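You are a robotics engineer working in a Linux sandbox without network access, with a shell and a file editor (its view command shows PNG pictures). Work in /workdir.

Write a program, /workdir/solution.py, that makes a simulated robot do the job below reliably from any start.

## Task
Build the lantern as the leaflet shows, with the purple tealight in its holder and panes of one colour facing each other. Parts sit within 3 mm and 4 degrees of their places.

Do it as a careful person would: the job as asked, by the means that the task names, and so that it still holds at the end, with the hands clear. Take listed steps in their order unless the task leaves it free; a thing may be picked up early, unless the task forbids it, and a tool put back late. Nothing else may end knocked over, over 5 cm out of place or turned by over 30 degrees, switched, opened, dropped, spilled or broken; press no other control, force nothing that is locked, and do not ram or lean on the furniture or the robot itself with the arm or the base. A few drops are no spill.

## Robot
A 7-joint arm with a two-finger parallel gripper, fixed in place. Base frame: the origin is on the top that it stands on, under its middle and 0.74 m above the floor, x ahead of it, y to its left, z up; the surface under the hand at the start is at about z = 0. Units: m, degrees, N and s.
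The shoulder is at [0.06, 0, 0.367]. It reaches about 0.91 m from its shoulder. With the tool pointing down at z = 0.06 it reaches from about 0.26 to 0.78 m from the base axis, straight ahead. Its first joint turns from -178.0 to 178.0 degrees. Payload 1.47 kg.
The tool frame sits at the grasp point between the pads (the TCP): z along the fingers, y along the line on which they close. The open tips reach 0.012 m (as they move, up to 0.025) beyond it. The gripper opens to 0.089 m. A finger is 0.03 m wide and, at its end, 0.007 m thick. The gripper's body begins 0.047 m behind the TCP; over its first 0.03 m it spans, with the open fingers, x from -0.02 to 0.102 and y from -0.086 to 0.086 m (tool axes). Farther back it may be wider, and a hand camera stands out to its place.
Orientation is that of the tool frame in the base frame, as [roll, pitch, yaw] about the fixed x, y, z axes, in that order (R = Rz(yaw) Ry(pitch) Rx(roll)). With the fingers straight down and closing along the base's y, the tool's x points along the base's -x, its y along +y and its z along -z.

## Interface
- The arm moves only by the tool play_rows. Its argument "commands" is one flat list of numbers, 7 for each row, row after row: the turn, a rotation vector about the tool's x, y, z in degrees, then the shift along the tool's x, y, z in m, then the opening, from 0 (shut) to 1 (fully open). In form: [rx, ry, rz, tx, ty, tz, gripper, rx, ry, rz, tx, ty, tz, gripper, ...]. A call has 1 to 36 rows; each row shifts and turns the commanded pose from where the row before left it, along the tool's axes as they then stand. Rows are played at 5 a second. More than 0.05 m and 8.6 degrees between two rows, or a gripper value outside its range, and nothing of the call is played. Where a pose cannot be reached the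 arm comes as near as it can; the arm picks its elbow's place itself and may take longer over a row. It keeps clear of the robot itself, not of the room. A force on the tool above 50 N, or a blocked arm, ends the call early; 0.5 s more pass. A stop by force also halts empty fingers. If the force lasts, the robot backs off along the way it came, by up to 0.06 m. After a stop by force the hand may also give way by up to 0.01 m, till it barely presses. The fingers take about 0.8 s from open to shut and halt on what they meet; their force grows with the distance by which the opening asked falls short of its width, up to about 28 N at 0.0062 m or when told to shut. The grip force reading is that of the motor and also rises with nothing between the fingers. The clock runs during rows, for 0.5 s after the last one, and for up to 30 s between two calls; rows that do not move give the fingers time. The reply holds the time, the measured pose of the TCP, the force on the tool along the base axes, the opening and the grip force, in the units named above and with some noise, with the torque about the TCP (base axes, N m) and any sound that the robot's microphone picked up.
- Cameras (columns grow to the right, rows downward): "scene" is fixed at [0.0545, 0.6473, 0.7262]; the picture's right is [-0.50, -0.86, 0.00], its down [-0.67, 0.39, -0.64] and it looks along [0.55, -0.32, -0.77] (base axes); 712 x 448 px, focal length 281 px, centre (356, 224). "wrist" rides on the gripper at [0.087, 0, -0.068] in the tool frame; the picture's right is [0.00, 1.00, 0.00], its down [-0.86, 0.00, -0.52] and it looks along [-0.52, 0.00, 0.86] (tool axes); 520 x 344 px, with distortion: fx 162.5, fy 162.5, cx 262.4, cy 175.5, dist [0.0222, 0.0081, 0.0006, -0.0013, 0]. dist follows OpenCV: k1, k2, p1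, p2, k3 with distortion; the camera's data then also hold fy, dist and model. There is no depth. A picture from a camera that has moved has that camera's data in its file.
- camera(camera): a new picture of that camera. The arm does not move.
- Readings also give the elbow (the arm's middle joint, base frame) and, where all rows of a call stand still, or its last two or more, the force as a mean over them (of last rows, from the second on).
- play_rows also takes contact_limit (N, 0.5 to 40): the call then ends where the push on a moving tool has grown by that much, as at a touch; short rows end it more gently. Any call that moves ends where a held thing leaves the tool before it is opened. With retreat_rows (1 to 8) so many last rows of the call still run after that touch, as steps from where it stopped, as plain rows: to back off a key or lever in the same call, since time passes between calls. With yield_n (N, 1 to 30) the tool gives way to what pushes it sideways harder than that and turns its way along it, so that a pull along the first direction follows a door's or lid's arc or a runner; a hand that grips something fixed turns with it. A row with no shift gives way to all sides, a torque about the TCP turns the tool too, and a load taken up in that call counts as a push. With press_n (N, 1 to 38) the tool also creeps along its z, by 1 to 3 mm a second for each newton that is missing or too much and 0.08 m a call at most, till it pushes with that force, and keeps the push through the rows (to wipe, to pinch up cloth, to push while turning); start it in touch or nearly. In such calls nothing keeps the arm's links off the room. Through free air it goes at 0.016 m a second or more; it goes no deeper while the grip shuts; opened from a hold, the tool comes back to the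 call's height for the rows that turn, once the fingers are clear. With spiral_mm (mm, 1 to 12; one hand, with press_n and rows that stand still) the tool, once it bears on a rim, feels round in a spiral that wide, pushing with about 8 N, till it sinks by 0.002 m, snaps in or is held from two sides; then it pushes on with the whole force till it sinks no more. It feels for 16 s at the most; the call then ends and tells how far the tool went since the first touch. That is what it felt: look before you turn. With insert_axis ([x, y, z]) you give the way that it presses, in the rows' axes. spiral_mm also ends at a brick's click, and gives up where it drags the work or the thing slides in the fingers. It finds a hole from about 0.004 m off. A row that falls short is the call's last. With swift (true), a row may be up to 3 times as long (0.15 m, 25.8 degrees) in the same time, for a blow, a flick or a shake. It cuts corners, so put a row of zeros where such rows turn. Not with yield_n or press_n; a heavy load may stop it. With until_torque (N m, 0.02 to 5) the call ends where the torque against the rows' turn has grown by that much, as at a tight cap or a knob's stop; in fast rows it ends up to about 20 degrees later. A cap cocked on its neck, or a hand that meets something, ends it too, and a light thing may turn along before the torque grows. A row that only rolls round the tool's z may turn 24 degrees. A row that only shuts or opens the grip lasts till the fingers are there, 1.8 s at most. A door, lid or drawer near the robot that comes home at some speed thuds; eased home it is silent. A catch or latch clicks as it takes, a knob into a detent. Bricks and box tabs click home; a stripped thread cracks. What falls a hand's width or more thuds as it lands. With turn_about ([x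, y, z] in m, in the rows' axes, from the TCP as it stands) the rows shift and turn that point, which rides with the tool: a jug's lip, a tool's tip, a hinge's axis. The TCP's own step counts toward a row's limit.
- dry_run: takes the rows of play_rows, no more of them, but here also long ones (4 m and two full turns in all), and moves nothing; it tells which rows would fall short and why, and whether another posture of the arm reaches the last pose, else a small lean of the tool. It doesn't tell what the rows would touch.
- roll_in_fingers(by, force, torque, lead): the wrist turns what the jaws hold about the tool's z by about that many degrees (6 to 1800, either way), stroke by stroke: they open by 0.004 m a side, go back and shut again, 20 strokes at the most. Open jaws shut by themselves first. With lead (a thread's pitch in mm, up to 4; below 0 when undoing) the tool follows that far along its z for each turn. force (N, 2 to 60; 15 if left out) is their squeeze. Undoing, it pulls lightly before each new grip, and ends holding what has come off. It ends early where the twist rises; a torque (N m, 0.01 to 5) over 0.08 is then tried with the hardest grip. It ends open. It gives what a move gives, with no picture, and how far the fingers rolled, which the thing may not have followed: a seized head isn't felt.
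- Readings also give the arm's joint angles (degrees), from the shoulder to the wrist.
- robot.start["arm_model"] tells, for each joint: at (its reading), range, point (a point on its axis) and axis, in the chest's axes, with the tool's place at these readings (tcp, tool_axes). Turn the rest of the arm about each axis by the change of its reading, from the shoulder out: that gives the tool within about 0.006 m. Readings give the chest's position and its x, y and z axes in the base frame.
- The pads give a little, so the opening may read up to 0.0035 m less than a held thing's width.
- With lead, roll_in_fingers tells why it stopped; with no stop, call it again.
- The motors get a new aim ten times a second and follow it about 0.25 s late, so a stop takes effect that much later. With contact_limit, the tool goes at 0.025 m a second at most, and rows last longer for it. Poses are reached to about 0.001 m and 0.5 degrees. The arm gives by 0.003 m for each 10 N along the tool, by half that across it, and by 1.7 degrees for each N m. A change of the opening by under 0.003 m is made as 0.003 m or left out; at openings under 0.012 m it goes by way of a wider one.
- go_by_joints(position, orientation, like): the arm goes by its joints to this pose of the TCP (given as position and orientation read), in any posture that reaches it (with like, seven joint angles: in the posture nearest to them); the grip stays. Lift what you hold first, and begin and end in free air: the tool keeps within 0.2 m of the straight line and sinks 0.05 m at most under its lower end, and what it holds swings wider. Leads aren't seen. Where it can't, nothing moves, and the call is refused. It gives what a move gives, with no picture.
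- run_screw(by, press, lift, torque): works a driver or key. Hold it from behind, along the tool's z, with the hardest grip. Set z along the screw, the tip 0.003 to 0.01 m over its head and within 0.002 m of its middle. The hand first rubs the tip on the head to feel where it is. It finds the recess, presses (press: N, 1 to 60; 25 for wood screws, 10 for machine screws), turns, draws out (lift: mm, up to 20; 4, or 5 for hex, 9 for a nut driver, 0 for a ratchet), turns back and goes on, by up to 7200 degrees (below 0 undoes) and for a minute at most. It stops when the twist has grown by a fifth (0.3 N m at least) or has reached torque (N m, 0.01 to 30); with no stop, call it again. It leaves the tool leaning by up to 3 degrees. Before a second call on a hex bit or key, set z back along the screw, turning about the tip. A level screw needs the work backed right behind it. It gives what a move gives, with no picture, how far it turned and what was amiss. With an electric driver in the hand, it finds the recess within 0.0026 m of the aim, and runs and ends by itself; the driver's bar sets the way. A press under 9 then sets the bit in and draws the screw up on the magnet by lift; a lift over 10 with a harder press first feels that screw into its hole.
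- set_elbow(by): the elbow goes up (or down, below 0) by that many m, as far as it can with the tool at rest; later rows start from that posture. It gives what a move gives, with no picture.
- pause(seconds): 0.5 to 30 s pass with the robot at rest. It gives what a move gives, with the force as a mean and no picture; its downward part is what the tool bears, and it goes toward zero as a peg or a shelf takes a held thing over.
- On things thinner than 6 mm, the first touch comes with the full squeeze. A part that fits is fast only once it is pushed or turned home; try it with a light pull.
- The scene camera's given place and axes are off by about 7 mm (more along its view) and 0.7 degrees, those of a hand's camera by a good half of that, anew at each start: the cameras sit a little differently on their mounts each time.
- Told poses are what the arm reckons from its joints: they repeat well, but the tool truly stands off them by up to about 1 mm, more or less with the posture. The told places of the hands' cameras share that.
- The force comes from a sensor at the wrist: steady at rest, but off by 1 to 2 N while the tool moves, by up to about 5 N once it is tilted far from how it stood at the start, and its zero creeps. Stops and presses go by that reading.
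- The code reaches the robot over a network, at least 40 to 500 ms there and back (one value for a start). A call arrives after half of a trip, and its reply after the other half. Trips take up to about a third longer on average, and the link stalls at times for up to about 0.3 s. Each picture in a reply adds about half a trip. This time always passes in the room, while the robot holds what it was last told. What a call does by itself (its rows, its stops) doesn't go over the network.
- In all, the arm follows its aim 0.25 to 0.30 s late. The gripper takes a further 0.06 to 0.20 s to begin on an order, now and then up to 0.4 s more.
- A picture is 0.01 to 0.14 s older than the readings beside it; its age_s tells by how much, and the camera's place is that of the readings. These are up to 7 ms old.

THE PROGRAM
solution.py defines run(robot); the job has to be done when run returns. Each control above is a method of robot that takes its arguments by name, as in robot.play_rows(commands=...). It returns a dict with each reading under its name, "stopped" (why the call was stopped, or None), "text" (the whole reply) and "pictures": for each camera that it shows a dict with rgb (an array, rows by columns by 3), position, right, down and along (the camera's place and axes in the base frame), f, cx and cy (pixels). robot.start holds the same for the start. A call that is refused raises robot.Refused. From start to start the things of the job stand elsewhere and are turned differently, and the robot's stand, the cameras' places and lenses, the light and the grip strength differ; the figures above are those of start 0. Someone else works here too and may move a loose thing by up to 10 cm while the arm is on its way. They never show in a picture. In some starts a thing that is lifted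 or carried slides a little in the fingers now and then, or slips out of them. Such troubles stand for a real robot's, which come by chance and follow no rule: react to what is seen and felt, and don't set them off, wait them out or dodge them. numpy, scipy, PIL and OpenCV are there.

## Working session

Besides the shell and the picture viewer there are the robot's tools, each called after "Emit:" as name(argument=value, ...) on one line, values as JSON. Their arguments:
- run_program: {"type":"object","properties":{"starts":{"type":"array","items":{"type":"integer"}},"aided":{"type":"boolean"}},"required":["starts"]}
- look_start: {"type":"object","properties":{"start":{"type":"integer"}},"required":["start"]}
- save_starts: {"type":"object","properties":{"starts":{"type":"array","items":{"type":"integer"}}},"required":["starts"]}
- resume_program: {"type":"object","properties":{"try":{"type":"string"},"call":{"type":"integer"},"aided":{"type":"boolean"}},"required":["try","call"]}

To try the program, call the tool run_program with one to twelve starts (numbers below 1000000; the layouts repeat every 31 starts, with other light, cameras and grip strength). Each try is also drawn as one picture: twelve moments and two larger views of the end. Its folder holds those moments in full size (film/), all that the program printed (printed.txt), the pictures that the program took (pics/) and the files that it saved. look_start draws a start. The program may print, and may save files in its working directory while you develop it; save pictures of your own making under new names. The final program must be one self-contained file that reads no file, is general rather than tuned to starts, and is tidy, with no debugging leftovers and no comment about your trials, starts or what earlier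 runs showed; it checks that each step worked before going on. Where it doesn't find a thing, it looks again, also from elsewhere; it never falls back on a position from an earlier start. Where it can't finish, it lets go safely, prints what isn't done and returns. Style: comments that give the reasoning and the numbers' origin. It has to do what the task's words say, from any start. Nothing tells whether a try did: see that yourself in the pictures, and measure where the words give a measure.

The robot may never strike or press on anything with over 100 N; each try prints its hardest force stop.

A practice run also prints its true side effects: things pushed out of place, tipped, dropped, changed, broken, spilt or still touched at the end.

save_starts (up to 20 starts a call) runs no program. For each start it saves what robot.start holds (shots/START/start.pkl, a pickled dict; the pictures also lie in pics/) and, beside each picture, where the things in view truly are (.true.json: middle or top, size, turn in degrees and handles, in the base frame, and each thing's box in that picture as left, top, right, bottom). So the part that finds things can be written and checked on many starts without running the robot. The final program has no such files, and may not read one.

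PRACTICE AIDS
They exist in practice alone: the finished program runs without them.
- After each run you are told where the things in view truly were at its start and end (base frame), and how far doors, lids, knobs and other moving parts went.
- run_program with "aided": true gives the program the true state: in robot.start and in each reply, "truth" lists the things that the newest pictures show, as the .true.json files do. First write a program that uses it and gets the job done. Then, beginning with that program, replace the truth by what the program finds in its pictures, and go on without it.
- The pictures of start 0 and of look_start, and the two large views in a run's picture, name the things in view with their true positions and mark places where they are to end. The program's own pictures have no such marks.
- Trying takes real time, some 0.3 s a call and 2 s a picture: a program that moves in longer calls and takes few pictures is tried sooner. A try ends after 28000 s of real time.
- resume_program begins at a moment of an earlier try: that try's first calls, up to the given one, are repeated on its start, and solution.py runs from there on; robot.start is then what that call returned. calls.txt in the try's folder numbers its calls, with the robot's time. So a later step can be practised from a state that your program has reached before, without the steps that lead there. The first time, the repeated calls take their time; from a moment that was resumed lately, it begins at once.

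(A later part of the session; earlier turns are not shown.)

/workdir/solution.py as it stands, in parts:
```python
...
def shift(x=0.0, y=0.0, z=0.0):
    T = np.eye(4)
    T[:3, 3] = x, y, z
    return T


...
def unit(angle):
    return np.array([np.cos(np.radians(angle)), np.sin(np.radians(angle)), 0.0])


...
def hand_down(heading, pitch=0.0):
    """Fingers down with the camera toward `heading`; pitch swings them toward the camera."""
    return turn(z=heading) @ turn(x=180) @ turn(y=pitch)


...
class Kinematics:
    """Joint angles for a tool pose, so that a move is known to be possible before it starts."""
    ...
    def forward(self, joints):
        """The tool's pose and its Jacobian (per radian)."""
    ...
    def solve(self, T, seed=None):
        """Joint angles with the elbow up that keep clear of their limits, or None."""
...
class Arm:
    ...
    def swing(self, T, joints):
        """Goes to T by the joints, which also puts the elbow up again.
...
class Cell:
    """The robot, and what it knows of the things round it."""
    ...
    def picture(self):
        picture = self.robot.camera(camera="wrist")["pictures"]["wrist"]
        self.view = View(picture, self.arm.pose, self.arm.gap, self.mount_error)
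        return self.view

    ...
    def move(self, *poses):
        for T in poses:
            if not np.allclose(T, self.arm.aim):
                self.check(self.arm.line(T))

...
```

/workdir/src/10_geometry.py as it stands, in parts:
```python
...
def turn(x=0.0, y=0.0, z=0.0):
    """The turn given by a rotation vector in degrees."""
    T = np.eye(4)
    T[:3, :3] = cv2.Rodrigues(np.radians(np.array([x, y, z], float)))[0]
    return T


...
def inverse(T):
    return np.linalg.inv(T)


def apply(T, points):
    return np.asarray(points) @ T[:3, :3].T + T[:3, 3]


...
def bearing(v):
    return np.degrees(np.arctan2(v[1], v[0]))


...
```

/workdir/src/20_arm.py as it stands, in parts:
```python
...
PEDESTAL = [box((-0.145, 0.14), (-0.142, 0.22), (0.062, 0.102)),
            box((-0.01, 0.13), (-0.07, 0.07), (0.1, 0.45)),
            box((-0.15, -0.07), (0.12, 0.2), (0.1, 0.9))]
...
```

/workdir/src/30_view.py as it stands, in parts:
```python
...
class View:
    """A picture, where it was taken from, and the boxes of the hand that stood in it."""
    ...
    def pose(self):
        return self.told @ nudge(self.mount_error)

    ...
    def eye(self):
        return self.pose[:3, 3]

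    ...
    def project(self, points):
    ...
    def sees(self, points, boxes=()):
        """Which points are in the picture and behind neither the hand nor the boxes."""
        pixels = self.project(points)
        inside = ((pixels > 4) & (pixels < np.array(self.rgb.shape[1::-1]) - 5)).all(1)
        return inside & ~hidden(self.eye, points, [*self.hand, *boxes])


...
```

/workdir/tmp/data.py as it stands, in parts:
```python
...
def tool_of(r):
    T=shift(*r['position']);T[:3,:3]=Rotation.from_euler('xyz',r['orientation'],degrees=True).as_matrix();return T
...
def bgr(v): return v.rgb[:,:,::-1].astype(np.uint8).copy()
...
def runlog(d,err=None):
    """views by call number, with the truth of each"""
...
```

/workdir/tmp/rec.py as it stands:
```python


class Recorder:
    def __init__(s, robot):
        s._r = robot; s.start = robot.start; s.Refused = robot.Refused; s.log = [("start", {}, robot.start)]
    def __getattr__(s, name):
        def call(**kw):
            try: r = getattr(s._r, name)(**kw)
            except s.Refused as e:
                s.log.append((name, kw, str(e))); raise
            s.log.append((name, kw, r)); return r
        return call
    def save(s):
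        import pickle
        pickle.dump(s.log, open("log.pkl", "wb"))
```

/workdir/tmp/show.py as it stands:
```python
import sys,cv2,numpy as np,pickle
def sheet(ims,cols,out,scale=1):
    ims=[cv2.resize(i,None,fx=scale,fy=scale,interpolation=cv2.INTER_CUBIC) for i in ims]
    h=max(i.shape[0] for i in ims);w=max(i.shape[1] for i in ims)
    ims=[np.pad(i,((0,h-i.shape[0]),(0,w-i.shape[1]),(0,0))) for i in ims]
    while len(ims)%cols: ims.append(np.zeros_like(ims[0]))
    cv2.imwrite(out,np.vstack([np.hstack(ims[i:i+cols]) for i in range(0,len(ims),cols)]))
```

View /workdir/tmp/a.png

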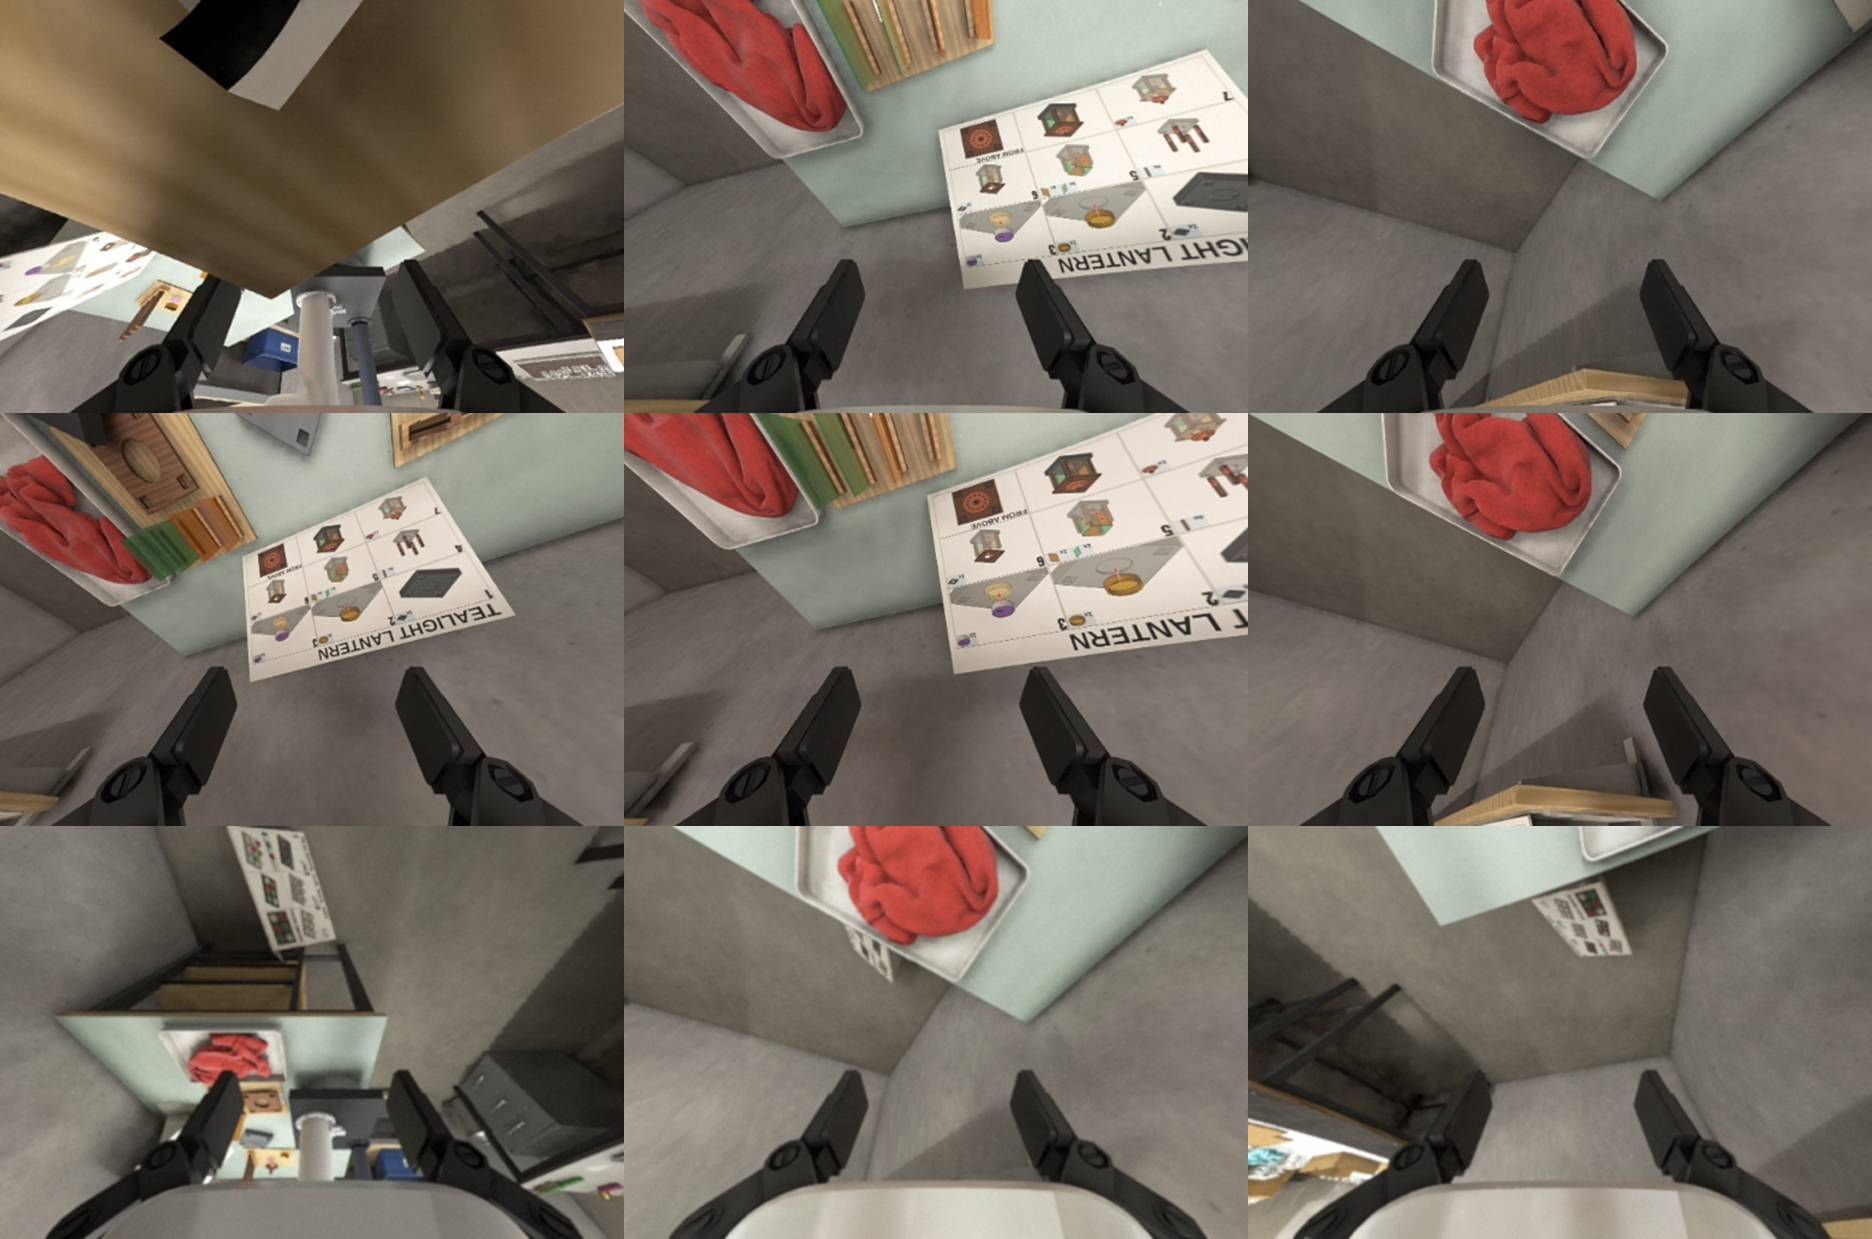

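```bash
cd /workdir && cat > tmp/p_room.py <<'E'

def run(robot):
    REC=Recorder(robot)
    try:
        c=Cell(REC);K=c.kinematics
        c.move(shift(z=0.30-c.arm.aim[2,3])@c.arm.aim)
        for az in (30,0,-30,-55):
          for z,p in ((0.33,110),(0.45,125)):
            T=shift(*(K.shoulder*[1,1,0]+0.5*unit(az)+[0,0,z]))@hand_down(az,p)
            j=K.solve(T,[az,-20,0,150,0,-50,0])
            if j is None: print('no',az,z);continue
            s=c.arm.swing(T,j);c.picture()
            if s: print(az,s)
    finally: REC.save()
E
cat src/[1-6]*.py tmp/rec.py tmp/p_room.py > solution.py
python - <<'E'
import sys;sys.path.insert(0,'tmp')
from data import *
L=pickle.load(open('runs/014_start37/log.pkl','rb'));K=Kinematics(L[0][2])
for i in range(4): print(L[i][0],L[i][1] if i>1 else '',L[i][2].get('position'),L[i][2].get('joint angles'),L[i][2].get('elbow'))
print(L[0][2]['pictures']['scene']['position'])
for r,z,p in ((.5,0.33,110),(.5,0.45,125),(.5,.33,90),(.55,.33,80),(.55,.4,90),(.5,.33,70),(.5,.33,60)):
    T=shift(*(K.shoulder*[1,1,0]+r*unit(0)+[0,0,z]))@hand_down(0,p);print(r,z,p,K.solve(T,[0,-20,0,150,0,-50,0]))
for r,z,p in ((.4,0.3,-30),(.4,0.3,-45),(.45,.3,-50),(.5,.3,-60)):
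    T=shift(*(K.shoulder*[1,1,0]+r*unit(0)+[0,0,z]))@hand_down(165,p);print(r,z,p,K.solve(T))
E
```

```text
start  [0.4533, 0.0935, 0.3553] [94.6, -41.9, -64.0, 123.8, -37.6, 80.2, -134.7] [0.1211, -0.1739, 0.5999]
play_rows  [0.4532, 0.0936, 0.3603] [94.5, -41.8, -63.6, 123.2, -37.3, 80.7, -134.8] [0.121, -0.174, 0.6011]
go_by_joints {'position': [0.46938520627510133, -0.07690735272669078, 0.43153507017442067], 'orientation': [179.0574657391281, 7.23047985754471, 122.07547434706363], 'like': [57.601398067490265, -30.35718852343601, -50.87988541288993, 116.69856067591827, -29.838588682665147, 80.93789596039214, -107.83883969805818]} [0.4692, -0.0777, 0.4317] [55.5, -29.5, -49.8, 116.9, -28.7, 80.1, -108.9] [0.0279, -0.117, 0.6389]
go_by_joints {'position': [0.42961086049700703, -0.22049747973009667, 0.4661608868492991], 'orientation': [174.61135447230032, 10.016057963748061, 66.81438697868566], 'like': [20.70279613498053, -18.914377046872026, -38.159770825779844, 110.19712135183654, -22.3771773653303, 81.17579192078429, -80.87767939611635]} [0.4635, -0.0982, 0.4318] [50.1, -27.0, -47.9, 116.5, -27.5, 80.5, -104.4] [0.025, -0.1028, 0.644]
[0.22 0.5  0.73]
0.5 0.33 110 None
0.5 0.45 125 None
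0.5 0.33 90 None
0.55 0.33 80 [  0.01  21.33   0.   148.23   0.01 -69.57   0.01]
0.55 0.4 90 [  0.01  16.81   0.   147.33   0.01 -74.15   0.01]
0.5 0.33 70 [  0.01   5.23   0.   159.85   0.01 -55.08   0.01]
0.5 0.33 60 [  0.01  -4.28   0.   158.71   0.   -34.43   0.02]
0.4 0.3 -30 [  -4.4   -28.22    6.19  159.64  -15.66   20.29 -149.85]
0.4 0.3 -45 [ -25.05  -33.23   28.77  170.38  -12.76   -3.78 -146.24]
0.45 0.3 -50 [ -52.49  -26.79   54.31  163.69  -14.06  -15.98 -141.44]
0.5 0.3 -60 None
```

```bash
cd /workdir && cat > tmp/p_room.py <<'E'

def run(robot):
    REC=Recorder(robot)
    try:
        c=Cell(REC);K=c.kinematics
        c.move(shift(z=0.30-c.arm.aim[2,3])@c.arm.aim)
        for j in [[15,-20,0,140,0,50,0]]+[[az,-20,0,160,0,p,160] for az in (30,0,-30) for p in (-25,-60)]:
            j=np.array(j,float);T=K.forward(j)[0];print(T[:3,3].round(2))
            s=c.arm.swing(T,j);c.picture()
            if s: print(j,s);break
    finally: REC.save()
E
cat src/[1-6]*.py tmp/rec.py tmp/p_room.py > solution.py
python - <<'E'
import sys;sys.path.insert(0,'tmp')
from data import *
L=pickle.load(open('runs/014_start37/log.pkl','rb'));K=Kinematics(L[0][2])
for j in [[15,-20,0,140,0,50,0]]+[[az,-20,0,160,0,p,160] for az in (0,) for p in (-25,-60)]:
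    T=K.forward(np.array(j,float))[0];print(T[:3,3],T[:3,2])
E
```

```text
[0.45 0.1  0.33] [ 0.17  0.04 -0.98]
[ 0.54 -0.    0.41] [ 0.91 -0.   -0.42]
[ 0.52 -0.    0.57] [ 0.98 -0.    0.17]
```

Emit:
run_program(starts=[37], aided=true)

```text
start 37: the program ran to its end; ended at 22 s after 17 calls; force stops 0; side effects: none; picture: runs/015_start37/film.png
truly, at the start (base frame, m): lantern base middle [0.35, 0.051, 0.013], turned 1.0 degrees; corner post middle [0.677, 0.201, 0.076], turned 45.0 degrees; orange pane middle [0.3, -0.168, 0.062], turned -44.0 degrees; corner post middle [0.639, 0.162, 0.076], turned 135.0 degrees; green pane middle [0.225, -0.245, 0.062], turned -44.0 degrees; corner post middle [0.601, 0.124, 0.076], turned 45.0 degrees; orange pane middle [0.262, -0.206, 0.062], turned -44.0 degrees; corner post middle [0.563, 0.086, 0.076], turned 135.0 degrees; green pane middle [0.187, -0.284, 0.062], turned -44.0 degrees; candle holder middle [0.667, 0.27, 0.013], turned 42.0 degrees; purple tealight middle [0.537, 0.172, 0.017], turned -176.0 degrees; top frame middle [0.154, -0.14, 0.022], turned -134.0 degrees; chimney cap middle [0.535, 0.288, 0.032], turned -40.0 degrees; post board middle [0.555, 0.208, 0.013], turned -135.0 degrees; lantern leaflet middle [0.553, -0.164, 0.133], turned -135.0 degrees
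truly, at the end (base frame, m): lantern base middle [0.35, 0.051, 0.013], turned 1.0 degrees; corner post middle [0.677, 0.201, 0.076], turned 45.0 degrees; orange pane middle [0.3, -0.168, 0.062], turned -44.0 degrees; corner post middle [0.639, 0.162, 0.076], turned 135.0 degrees; green pane middle [0.225, -0.245, 0.062], turned -44.0 degrees; corner post middle [0.601, 0.124, 0.076], turned 45.0 degrees; orange pane middle [0.262, -0.206, 0.062], turned -44.0 degrees; corner post middle [0.563, 0.086, 0.076], turned 135.0 degrees; green pane middle [0.187, -0.284, 0.062], turned -44.0 degrees; candle holder middle [0.667, 0.27, 0.013], turned 42.0 degrees; purple tealight middle [0.537, 0.172, 0.017], turned -176.0 degrees; top frame middle [0.154, -0.14, 0.022], turned -134.0 degrees; chimney cap middle [0.535, 0.288, 0.032], turned -40.0 degrees
[0.45 0.1  0.33]
[0.48 0.24 0.41]
[0.46 0.23 0.57]
[ 0.54 -0.    0.41]
[ 0.52 -0.    0.57]
[ 0.48 -0.24  0.41]
[ 0.46 -0.23  0.57]
```

```bash
cd /workdir && cat > tmp/s2.py <<'E'
from data import *
V,err,L=runlog('runs/015_start37')
ims=[bgr(v)[::-1,::-1].copy() for v in list(V.values())[1:]]
sheet(ims[1::2]+ims[0::2],3,'tmp/a.png',1.2)
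E
python tmp/s2.py
```

```text
(no output)
```

View /workdir/tmp/a.png

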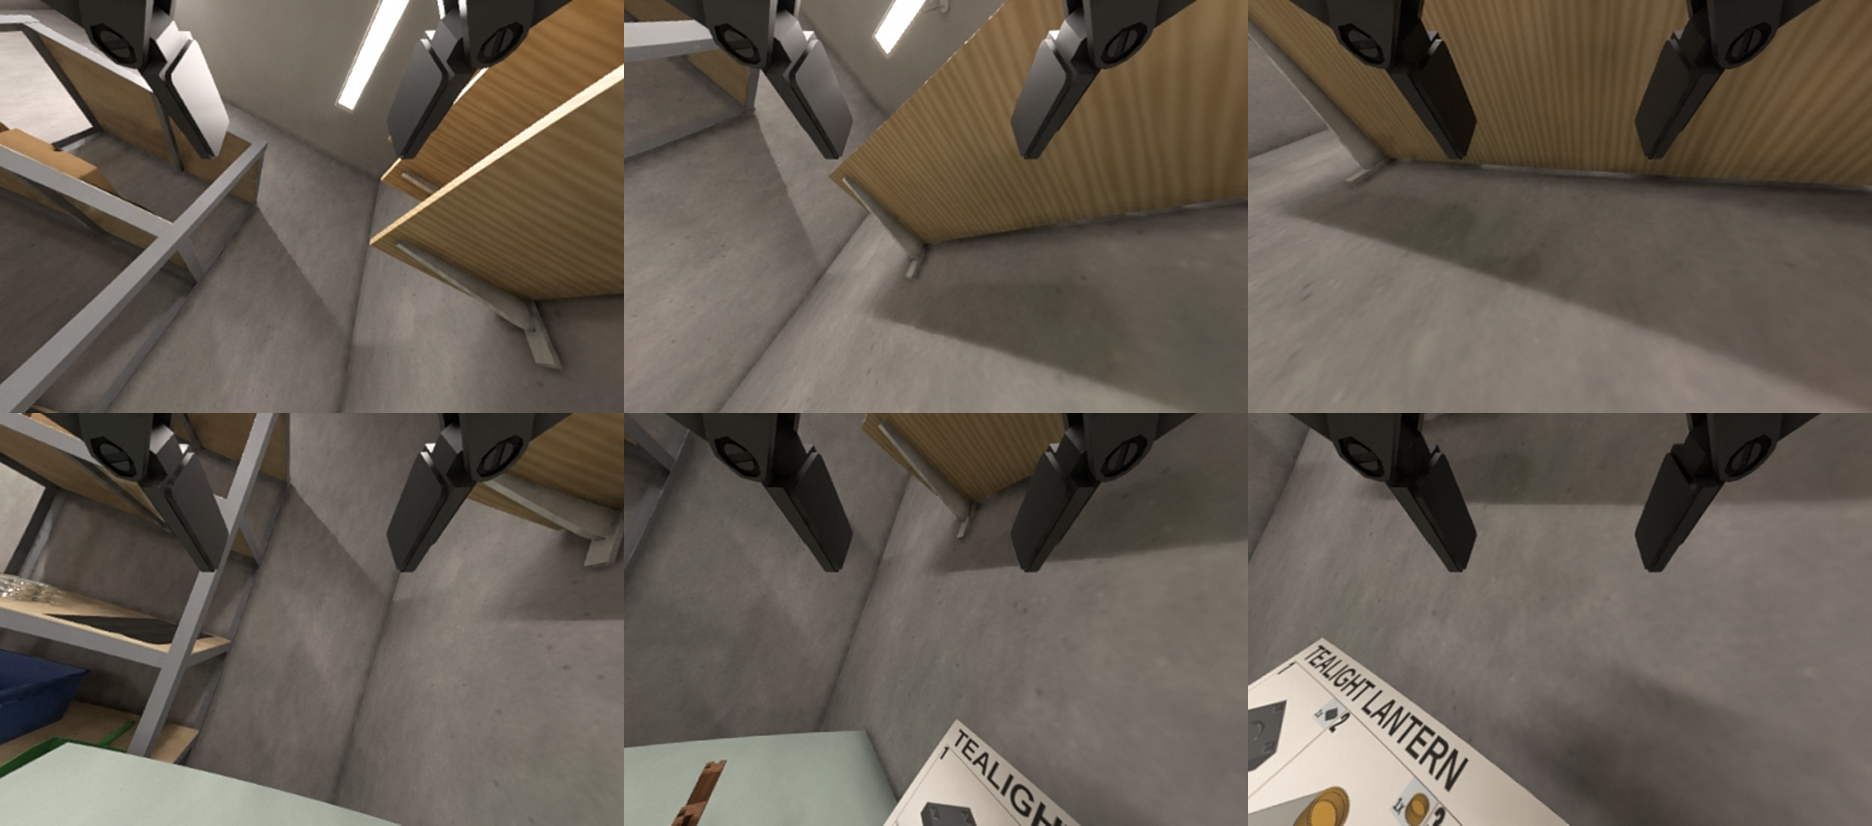

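```bash
cd /workdir && cat > tmp/s3.py <<'E'
from data import *
V,err,L=runlog('runs/015_start37');vs=list(V.values())
def ray(v,px):
    K=np.array([[v.focal[0],0,v.centre[0]],[0,v.focal[1],v.centre[1]],[0,0,1]])
    p=cv2.undistortPoints(np.array([[px]],float),K,v.distortion)[0,0];d=v.pose[:3,:3]@[*p,1];return v.eye,d/np.linalg.norm(d)
def tri(obs):
    A=0;b=0
    for v,px in obs:
        o,d=ray(v,px);M=np.eye(3)-np.outer(d,d);A=A+M;b=b+M@o
    return np.linalg.solve(A,b)
def px(x,y,col,row): return (519-(x-624*col)/1.2,343-(y-413*row)/1.2)
def onz(v,p,z): o,d=ray(v,p);return o+d*(z-o[2])/d[2]
R=inverse(shift(0.021,-0.332,0)@turn(z=-135+90))   # room frame: x toward the back wall, y left, origin tray
c=tri([(vs[2],px(372,243,0,0)),(vs[4],px(830,178,1,0)),(vs[3],px(862,422,1,1))]);print('shelf front left',c,apply(R,c))
b=tri([(vs[2],px(558,368,0,0)),(vs[4],px(912,278,1,0)),(vs[6],px(1352,182,2,0)),(vs[3],px(960,538,1,1))]);print('bracket foot',b,apply(R,b))
for v,p in ((vs[4],px(1248,198,1,0)),(vs[6],px(1860,185,2,0))): print('shelf back',apply(R,onz(v,p,c[2])))
print('shelf front',apply(R,onz(vs[4],px(1003,2,1,0),c[2])),apply(R,onz(vs[2],px(620,82,0,0),c[2])))
print('table back left',apply(R,onz(vs[3],px(865,731,1,1),0)),'front left',apply(R,onz(vs[1],px(68,743,0,1),0)))
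V,err,L=runlog('runs/014_start37');vs=list(V.values())
print('table back right',apply(R,onz(vs[7],((1633-1248)/1.2,(615-413)/1.2),0)))
print('right shelf leaflet',apply(inverse(shift(0.092,-0.332,0)@turn(z=-45)),[-0.016,-0.829,0.38]))
import json
for s in range(16):
    tr=[]
    for f in glob.glob('shots/%d/*.true.json'%s)+glob.glob('shots/%d/pics/*.true.json'%s): 
        j=json.load(open(f));tr+=j if isinstance(j,list) else j.get('things',[])
    st=pickle.load(open('shots/%d/start.pkl'%s,'rb'))
    d={t['name']:t for t in tr}
    g=lambda n:(np.round(d[n]['centre'][:2],2).tolist(),d[n].get('yaw')) if n in d else None
    print(s,'tray',g('plastic tray'),'leaf',g('lantern leaflet'),'post',g('post board'),'pane',g('pane board'),'tcp',np.round(st['position'],2),np.round(st['joint angles']),np.round(st['pictures']['scene']['position'],2))
E
python tmp/s3.py
```

```text
shelf front left [0.78 0.29 0.72] [0.1  0.97 0.72]
bracket foot [0.95 0.05 0.62] [0.39 0.92 0.62]
shelf back [0.38 0.44 0.72]
shelf back [0.38 0.14 0.72]
shelf front [0.1  0.56 0.72] [0.1  0.65 0.72]
table back left [0.39 1.1  0.  ] front left [-0.42  1.11  0.  ]
table back right [ 0.39 -0.12  0.  ]
right shelf leaflet [ 0.28 -0.43  0.38]
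0 tray None leaf ([0.64, -0.16], -139.0) post None pane ([0.26, -0.14], -144.0) tcp [ 0.44 -0.16  0.32] [-62. -15.  36. 130.  10.  62. 150.] [0.05 0.65 0.73]
1 tray None leaf ([0.61, -0.22], -135.0) post None pane ([0.23, -0.13], -133.0) tcp [ 0.44 -0.27  0.32] [-39.  -0.   3. 118.   0.  62. 144.] [0.05 0.64 0.73]
2 tray None leaf ([0.3, -0.57], 180.0) post None pane ([0.03, -0.3], 175.0) tcp [ 0.25 -0.47  0.35] [-68.   5.  -0. 106.   0.  69. 112.] [0.4  0.49 0.57]
3 tray None leaf ([0.6, -0.19], -133.0) post None pane ([0.26, -0.16], -135.0) tcp [ 0.43 -0.31  0.28] [-24.   6. -16. 118.   2.  56. 139.] [0.05 0.64 0.57]
4 tray None leaf ([0.27, -0.56], -180.0) post None pane ([0.02, -0.31], 179.0) tcp [ 0.19 -0.45  0.28] [-72.   3.  -1. 121.   0.  55. 106.] [0.4  0.49 0.57]
5 tray None leaf ([0.49, -0.31], -130.0) post ([0.52, 0.1], -135.0) pane ([0.14, -0.25], -132.0) tcp [ 0.48 -0.23  0.25] [-26.   8.  -3. 122.   1.  51. 151.] [0.4  0.49 0.57]
6 tray None leaf ([0.55, -0.16], -135.0) post None pane ([0.19, -0.18], -134.0) tcp [ 0.42 -0.23  0.27] [-37.  -4.   4. 132.   0.  52. 147.] [0.22 0.49 0.57]
7 tray None leaf ([0.56, 0.25], -92.0) post ([0.3, 0.56], -95.0) pane ([0.3, 0.02], -87.0) tcp [0.43 0.32 0.31] [  35.    4.    7.  115.   -0.   61. -138.] [0.05 0.5  0.73]
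8 tray None leaf ([0.55, 0.3], -89.0) post ([0.3, 0.54], -90.0) pane None tcp [0.15 0.36 0.29] [  69.  -17.    6.  140.    2.   57. -106.] [0.22 0.65 0.57]
9 tray None leaf ([0.57, 0.26], -92.0) post None pane ([0.31, 0.03], -98.0) tcp [0.46 0.2  0.33] [  21.   -4.    5.  120.    0.   63. -153.] [0.05 0.5  0.73]
10 tray None leaf ([0.63, -0.15], -132.0) post None pane ([0.28, -0.1], -138.0) tcp [ 0.4  -0.22  0.29] [-52. -12.  18. 135.   4.  57. 144.] [0.06 0.65 0.73]
11 tray None leaf ([0.38, -0.55], -180.0) post ([0.64, -0.3], -177.0) pane ([0.12, -0.26], -178.0) tcp [ 0.38 -0.35  0.32] [-46.   1.  -1. 117.   0.  62. 132.] [0.4  0.64 0.57]
12 tray None leaf ([0.63, -0.15], -136.0) post ([0.64, 0.22], -134.0) pane ([0.25, -0.13], -145.0) tcp [ 0.49 -0.01  0.25] [ -89.   38.   96.  129.  -43.   64. -149.] [0.23 0.5  0.73]
13 tray None leaf None post ([0.64, 0.21], -141.0) pane None tcp [0.39 0.24 0.25] [  33.   -5.    3.  136.    0.   48. -144.] [0.05 0.65 0.73]
14 tray None leaf None post None pane None tcp [0.29 0.42 0.34] [  55.    1.    6.  114.   -0.   65. -119.] [0.4  0.5  0.73]
15 tray None leaf ([0.57, 0.25], -92.0) post ([0.29, 0.55], -98.0) pane ([0.29, 0.02], -91.0) tcp [0.32 0.33 0.33] [  45.  -10.    6.  126.    1.   63. -130.] [0.05 0.65 0.57]
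```

```bash
cd /workdir && cat > tmp/s4.py <<'E'
from data import *
ims=[]
for d in sorted(glob.glob('runs/01[45]_*')):
    V,err,L=runlog(d);c=np.array(L[0][2]['pictures']['scene']['position'])
    for i,v in V.items():
        for p in (c,[-0.11,0.16,0.7],[-0.11,0.16,0.55]):
            if (inverse(v.pose)@[*p,1])[2]>0.1 and v.sees(np.array([p]))[0]:
                im=bgr(v);cv2.circle(im,tuple(int(x) for x in v.project(p)),6,(0,255,255));ims.append(im);print(d,i,p);break
if ims: sheet(ims[:6],3,'tmp/a.png',1.2)
E
python tmp/s4.py
cat > tmp/p_room.py <<'E'

def run(robot):
    REC=Recorder(robot)
    try:
        c=Cell(REC);K=c.kinematics
        c.move(shift(z=0.30-c.arm.aim[2,3])@c.arm.aim)
        for j in [[15,-20,0,140,0,50,0],[0,-25,0,150,0,10,0],[0,-25,0,150,90,60,0],[0,-25,0,150,110,70,120],[-20,-25,0,150,110,90,120],[-20,-25,0,150,-90,-60,-60]][:5]:
            j=np.array(j,float);T=K.forward(j)[0];print(T[:3,3].round(2))
            s=c.arm.swing(T,j);c.picture()
            if s: print(j,s);break
    finally: REC.save()
E
python - <<'E'
import sys;sys.path.insert(0,'tmp')
from data import *
L=pickle.load(open('runs/014_start37/log.pkl','rb'));K=Kinematics(L[0][2])
for j in [[15,-20,0,140,0,50,0],[0,-25,0,150,0,10,0],[0,-25,0,150,90,60,0],[0,-25,0,150,110,70,120],[-20,-25,0,150,110,90,120],[0,-25,0,150,-90,60,0],[0,-25,0,150,-100,70,-160],[0,-25,0,150,100,70,160]]:
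    T=K.forward(np.array(j,float))[0];print(j,T[:3,3],T[:3,2],T[:3,:3]@[-.52,0,.86])
E
```

```text
[15, -20, 0, 140, 0, 50, 0] [0.45 0.1  0.33] [ 0.17  0.04 -0.98] [-0.35 -0.09 -0.94]
[0, -25, 0, 150, 0, 10, 0] [ 0.54 -0.    0.4 ] [ 0.71 -0.   -0.71] [ 0.24 -0.   -0.98]
[0, -25, 0, 150, 90, 60, 0] [0.46 0.18 0.41] [ 0.41  0.87 -0.29] [-0.02  1.    0.01]
[0, -25, 0, 150, 110, 70, 120] [0.48 0.19 0.49] [0.46 0.88 0.07] [0.82 0.52 0.24]
[-20, -25, 0, 150, 110, 90, 120] [0.48 0.09 0.55] [0.51 0.82 0.28] [0.81 0.4  0.44]
[0, -25, 0, 150, -90, 60, 0] [ 0.46 -0.18  0.41] [ 0.41 -0.87 -0.29] [-0.02 -1.    0.01]
[0, -25, 0, 150, -100, 70, -160] [ 0.46 -0.2   0.46] [ 0.37 -0.93 -0.06] [ 0.78 -0.6  -0.2 ]
[0, -25, 0, 150, 100, 70, 160] [0.46 0.2  0.46] [ 0.37  0.93 -0.06] [ 0.78  0.6  -0.2 ]
```

```bash
cd /workdir && python - <<'E'
s=open('tmp/p_room.py').read()
s=s.replace("[0,-25,0,150,110,70,120],[-20,-25,0,150,110,90,120],[-20,-25,0,150,-90,-60,-60]][:5]","[0,-25,0,150,110,75,0],[0,-25,0,150,110,95,-30]]")
open('tmp/p_room.py','w').write(s)
E
cat src/[1-6]*.py tmp/rec.py tmp/p_room.py > solution.py
```

```text
(no output)
```

Emit:
run_program(starts=[8])

```text
start 8: the program ran to its end; ended at 14 s after 14 calls; force stops 0; side effects: none; picture: runs/016_start8/film.png
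truly, at the start (base frame, m): lantern base middle [0.3, 0.276, 0.013], turned 47.0 degrees; corner post middle [0.387, 0.621, 0.076], turned 90.0 degrees; orange pane middle [0.357, 0.104, 0.062], turned -1.0 degrees; corner post middle [0.387, 0.567, 0.076], turned -180.0 degrees; green pane middle [0.356, -0.004, 0.062], turned -1.0 degrees; corner post middle [0.387, 0.513, 0.076], turned 90.0 degrees; orange pane middle [0.356, 0.05, 0.062], turned -1.0 degrees; corner post middle [0.387, 0.459, 0.076], turned -180.0 degrees; green pane middle [0.355, -0.058, 0.062], turned -1.0 degrees; candle holder middle [0.217, 0.476, 0.016], turned 90.0 degrees; purple tealight middle [0.304, 0.502, 0.017], turned -64.0 degrees; top frame middle [0.232, 0.023, 0.022], turned -91.0 degrees; chimney cap middle [0.268, 0.627, 0.032], turned 166.0 degrees; post board middle [0.295, 0.54, 0.013], turned -90.0 degrees; lantern leaflet middle [0.553, 0.297, 0.133], turned -89.0 degrees
truly, at the end (base frame, m): lantern base middle [0.3, 0.276, 0.013], turned 47.0 degrees; corner post middle [0.387, 0.621, 0.076], turned 90.0 degrees; orange pane middle [0.357, 0.104, 0.062], turned -1.0 degrees; corner post middle [0.387, 0.567, 0.076], turned -180.0 degrees; green pane middle [0.356, -0.004, 0.062], turned -1.0 degrees; corner post middle [0.387, 0.513, 0.076], turned 90.0 degrees; orange pane middle [0.356, 0.05, 0.062], turned -1.0 degrees; corner post middle [0.387, 0.459, 0.076], turned -180.0 degrees; green pane middle [0.355, -0.058, 0.062], turned -1.0 degrees; candle holder middle [0.217, 0.476, 0.016], turned 90.0 degrees; purple tealight middle [0.304, 0.502, 0.017], turned -64.0 degrees; top frame middle [0.232, 0.023, 0.022], turned -91.0 degrees; chimney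 cap middle [0.268, 0.627, 0.032], turned 166.0 degrees
[0.45 0.1  0.33]
[0.54 0.   0.4 ]
[0.46 0.18 0.41]
[0.46 0.21 0.5 ]
[0.4  0.24 0.56]
```

```bash
cd /workdir && cat > tmp/s4.py <<'E'
from data import *
ims=[]
V,err,L=runlog(sorted(glob.glob('runs/016_*'))[0]);c=np.array(L[0][2]['pictures']['scene']['position']);print(c)
for i,v in list(V.items())[2:]:
    im=bgr(v);cv2.circle(im,tuple(int(x) for x in v.project(c)),6,(0,255,255));ims.append(im)
sheet(ims[:6],3,'tmp/a.png',1.2)
E
python tmp/s4.py
```

```text
[0.22 0.65 0.57]
```

View /workdir/tmp/a.png

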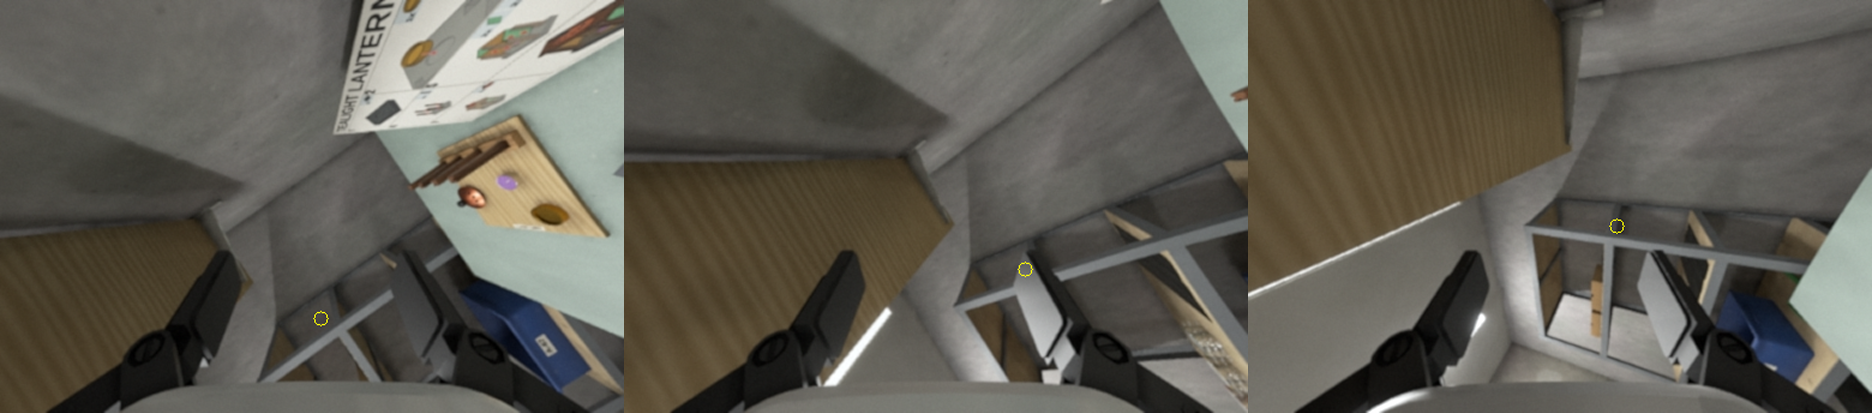

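```bash
cd /workdir && cat > tmp/t1.py <<'E'
from data import *
def log_colours(rgb):
    R,G,B=np.moveaxis(np.log(cv2.GaussianBlur(rgb,(0,0),0.7)+6),2,0)
    return np.dstack([R-G,B-G,G])
ims=[]
for s in range(16):
    st=pickle.load(open('shots/%d/start.pkl'%s,'rb'));T=tool_of(st)
    g=np.stack(np.meshgrid(np.arange(-.6,1.2,.01),np.arange(-1.1,1.3,.01),[0.],indexing='ij'),-1).reshape(-1,3)
    M=np.zeros(len(g),bool);o=[]
    for cam in ('scene','wrist'):
        v=View(st['pictures'][cam],T,.089,np.zeros(6));F=log_colours(v.rgb)
        seen=v.sees(g,PEDESTAL)&((g-v.eye)@v.pose[:3,2]>0.05);px=v.project(g[seen]).round().astype(int);f=F[px[:,1],px[:,0]]
        near=np.linalg.norm(g[seen]-T[:3,3]*(1,1,0),axis=1)<0.35
        c=f[near];c=c[c[:,2]>np.median(c[:,2])];ref=np.median(c[c[:,0]<np.percentile(c[:,0],30)],0)
        d=f-ref;m=(np.abs(d[:,0])<.05)&(np.abs(d[:,1])<.06)&(d[:,2]>-.7)
        MM_=np.zeros(len(g),bool);MM_[np.flatnonzero(seen)[m]]=True;o.append(MM_.reshape(180,-1));
        print(s,cam,ref,end=' ')
    im=np.dstack([o[0],o[1],o[0]]).astype(np.uint8)*200
    m=ndimage.binary_opening(o[0]|o[1],iterations=2)
    r=cv2.minAreaRect(np.argwhere(m)[:,::-1].astype(np.float32));print(np.round(r[1]),round(r[2]))
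    cv2.polylines(im,[cv2.boxPoints(r).astype(int)],True,(0,255,255));ims.append(im[::-1,::-1].copy())
sheet(ims,4,'tmp/a.png',1.5)
E
python tmp/t1.py
```

```text
0 scene [-0.02 -0.08  5.26] 0 wrist [-0.06 -0.05  5.18] [121.  83.] 45
1 scene [-0.08 -0.04  5.34] 1 wrist [-0.04 -0.06  5.11] [123.  74.] 45
2 scene [-0.05 -0.07  5.08] 2 wrist [-0.07 -0.05  5.5 ] [ 84. 106.] 1
3 scene [-0.07 -0.07  5.12] 3 wrist [-0.04 -0.09  5.03] [125.  81.] 43
4 scene [-0.05 -0.04  5.12] 4 wrist [-0.07 -0.05  5.17] [ 85. 130.] 0
5 scene [-0.09 -0.07  5.1 ] 5 wrist [-0.17  0.01  5.14] [128. 132.] 45
6 scene [-0.04 -0.07  5.1 ] 6 wrist [-0.1  -0.02  5.17] [127.  84.] 45
7 scene [-0.12 -0.06  5.02] 7 wrist [-0.09 -0.05  5.06] [ 83. 125.] 90
8 scene [-0.07 -0.06  5.19] 8 wrist [-0.09 -0.06  5.21] [105. 138.] 38
9 scene [-0.03 -0.09  5.1 ] 9 wrist [-0.08 -0.03  5.14] [123.  70.] 1
10 scene [-0.04 -0.09  5.03] 10 wrist [-0.04 -0.08  4.99] [126.  82.] 44
11 scene [-0.05 -0.06  5.33] 11 wrist [-0.05 -0.07  5.25] [ 85. 127.] 1
12 scene [-0.04 -0.05  5.31] 12 wrist [-0.04 -0.05  5.26] [180.  81.] 45
13 scene [-0.06 -0.07  5.17] 13 wrist [-0.08 -0.07  5.16] [122.  82.] 45
14 scene [-0.07 -0.06  5.19] 14 wrist [-0.06 -0.06  5.15] [127.  84.] 46
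15 scene [-0.   -0.11  5.2 ] 15 wrist [-0.1  -0.07  5.35] [123.  81.] 0
```

View /workdir/tmp/a.png

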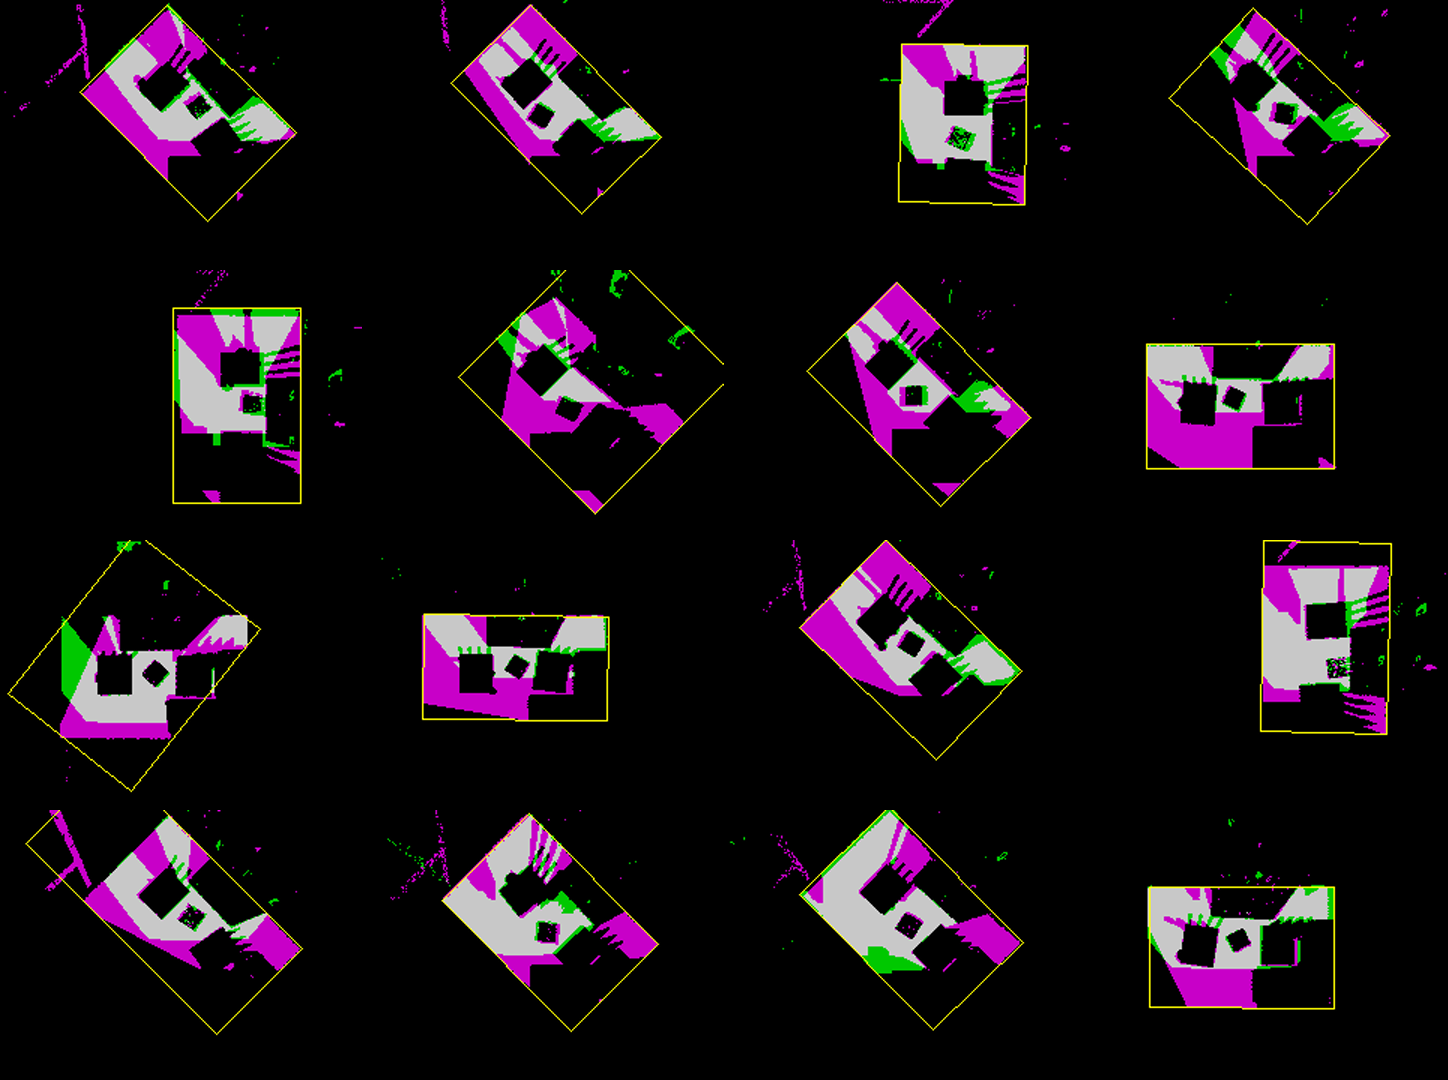

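```bash
cd /workdir && cat > src/50_find.py <<'E'
# --------------------------------------------------------------------------
# Finding things by their colours
# --------------------------------------------------------------------------

TABLE_SIZE = 0.80, 1.20     # measured in the scene pictures


def tints(view):
    """log(red / green), log(blue / green) and log(green): light and shade change only the last."""
    red, green, blue = np.log(cv2.GaussianBlur(view.rgb, (0, 0), 0.7) + 6).transpose(2, 0, 1)
    return np.dstack([red - green, blue - green, green])


def tints_at(view, points):
    return tints(view)[tuple(view.project(points).round().astype(int).T[::-1])]


def table_tint(samples):
    """The table's pale green is the least red of the bright colours under the hand."""
    bright = samples[samples[:, 2] > np.median(samples[:, 2])]
    return np.median(bright[bright[:, 0] <= np.percentile(bright[:, 0], 30)], 0)


def find_table(views, hand):
    """The table top's pose: x points away from the robot and y along the table."""
    cell, count = 0.01, 280
    ticks = (np.arange(count) - count / 2) * cell
    points = np.stack(np.meshgrid(ticks, ticks, [0.0]), -1).reshape(-1, 3)
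    votes = np.zeros(len(points), np.float32)
    for view in views:
        seen = view.sees(points, PEDESTAL)
        samples = tints_at(view, points[seen])
        near = np.linalg.norm(points[seen, :2] - hand[:2, 3], axis=1) < 0.35
        off = np.abs(samples - table_tint(samples[near]))
        # Other colours count little against it, since things stand on the table too.
        votes[seen] += np.where((off < (0.05, 0.06, 0.7)).all(1), 1, -0.15)
    fits = []
    for angle in np.arange(-135, 45):
        M = cv2.getRotationMatrix2D((count / 2, count / 2), float(angle), 1)
        turned = cv2.warpAffine(votes.reshape(count, count), M, (count, count))
        covered = cv2.blur(turned, tuple(round(side / cell) for side in TABLE_SIZE))
        _, score, _, middle = cv2.minMaxLoc(covered)
        fits.append((score, angle, *ticks[list(middle)] - cell / 2))
    _, angle, x, y = max(fits)
    return turn(z=angle) @ shift(x, y) @ turn(z=180 * (x < 0))
E
python - <<'E'
s=open('src/30_view.py').read()
s=s.replace("""        inside = ((pixels > 4) & (pixels < np.array(self.rgb.shape[1::-1]) - 5)).all(1)
""","""        inside = ((pixels > 4) & (pixels < np.array(self.rgb.shape[1::-1]) - 5)).all(1)
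        inside &= (points - self.eye) @ self.pose[:3, 2] > 0.01
""")
open('src/30_view.py','w').write(s)
E
cat > tmp/t1.py <<'E'
from data import *
import time
sts=[pickle.load(open('shots/%d/start.pkl'%s,'rb')) for s in range(16)]+[pickle.load(open(d+'/log.pkl','rb'))[0][2] for d in sorted(glob.glob('runs/014*'))]
for s,st in enumerate(sts):
    T=tool_of(st);t=time.time()
    P=find_table([View(st['pictures'][c],T,.089,np.zeros(6)) for c in ('scene','wrist')],T)
    print(s,round(bearing(P[:3,0])),(inverse(P)[:2,3]*100).round(1),round(time.time()-t,2))
E
python tmp/t1.py
```

```text
0 -44 [-27.5 -35.5] 0.38
1 -46 [-28.5 -36.5] 0.31
2 -90 [-27.5 -29.5] 0.29
3 -44 [-29.5 -32.5] 0.3
4 -90 [-25.5 -33.5] 0.32
5 -47 [-28.5 -21.5] 0.3
6 -46 [-26.5 -30.5] 0.31
7 0 [-28.5 -29.5] 0.35
8 0 [-27.5 -29.5] 0.31
9 0 [-29.5 -30.5] 0.31
10 -44 [-29.5 -40.5] 0.32
11 -90 [-27.5 -42.5] 0.29
12 -46 [-28.5 -35.5] 0.29
13 -45 [-27.5 -37.5] 0.29
14 -46 [-26.5 -41.5] 0.32
15 0 [-27.5 -29.5] 0.28
16 -46 [-28.5 -37.5] 0.29
17 -45 [-28.5 -35.5] 0.29
18 -90 [-27.5 -30.5] 0.3
19 -45 [-28.5 -36.5] 0.32
20 -89 [-28.5 -29.5] 0.33
21 -45 [-27.5 -20.5] 0.33
22 -45 [-24.5 -30.5] 0.33
23 0 [-27.5 -29.5] 0.33
```

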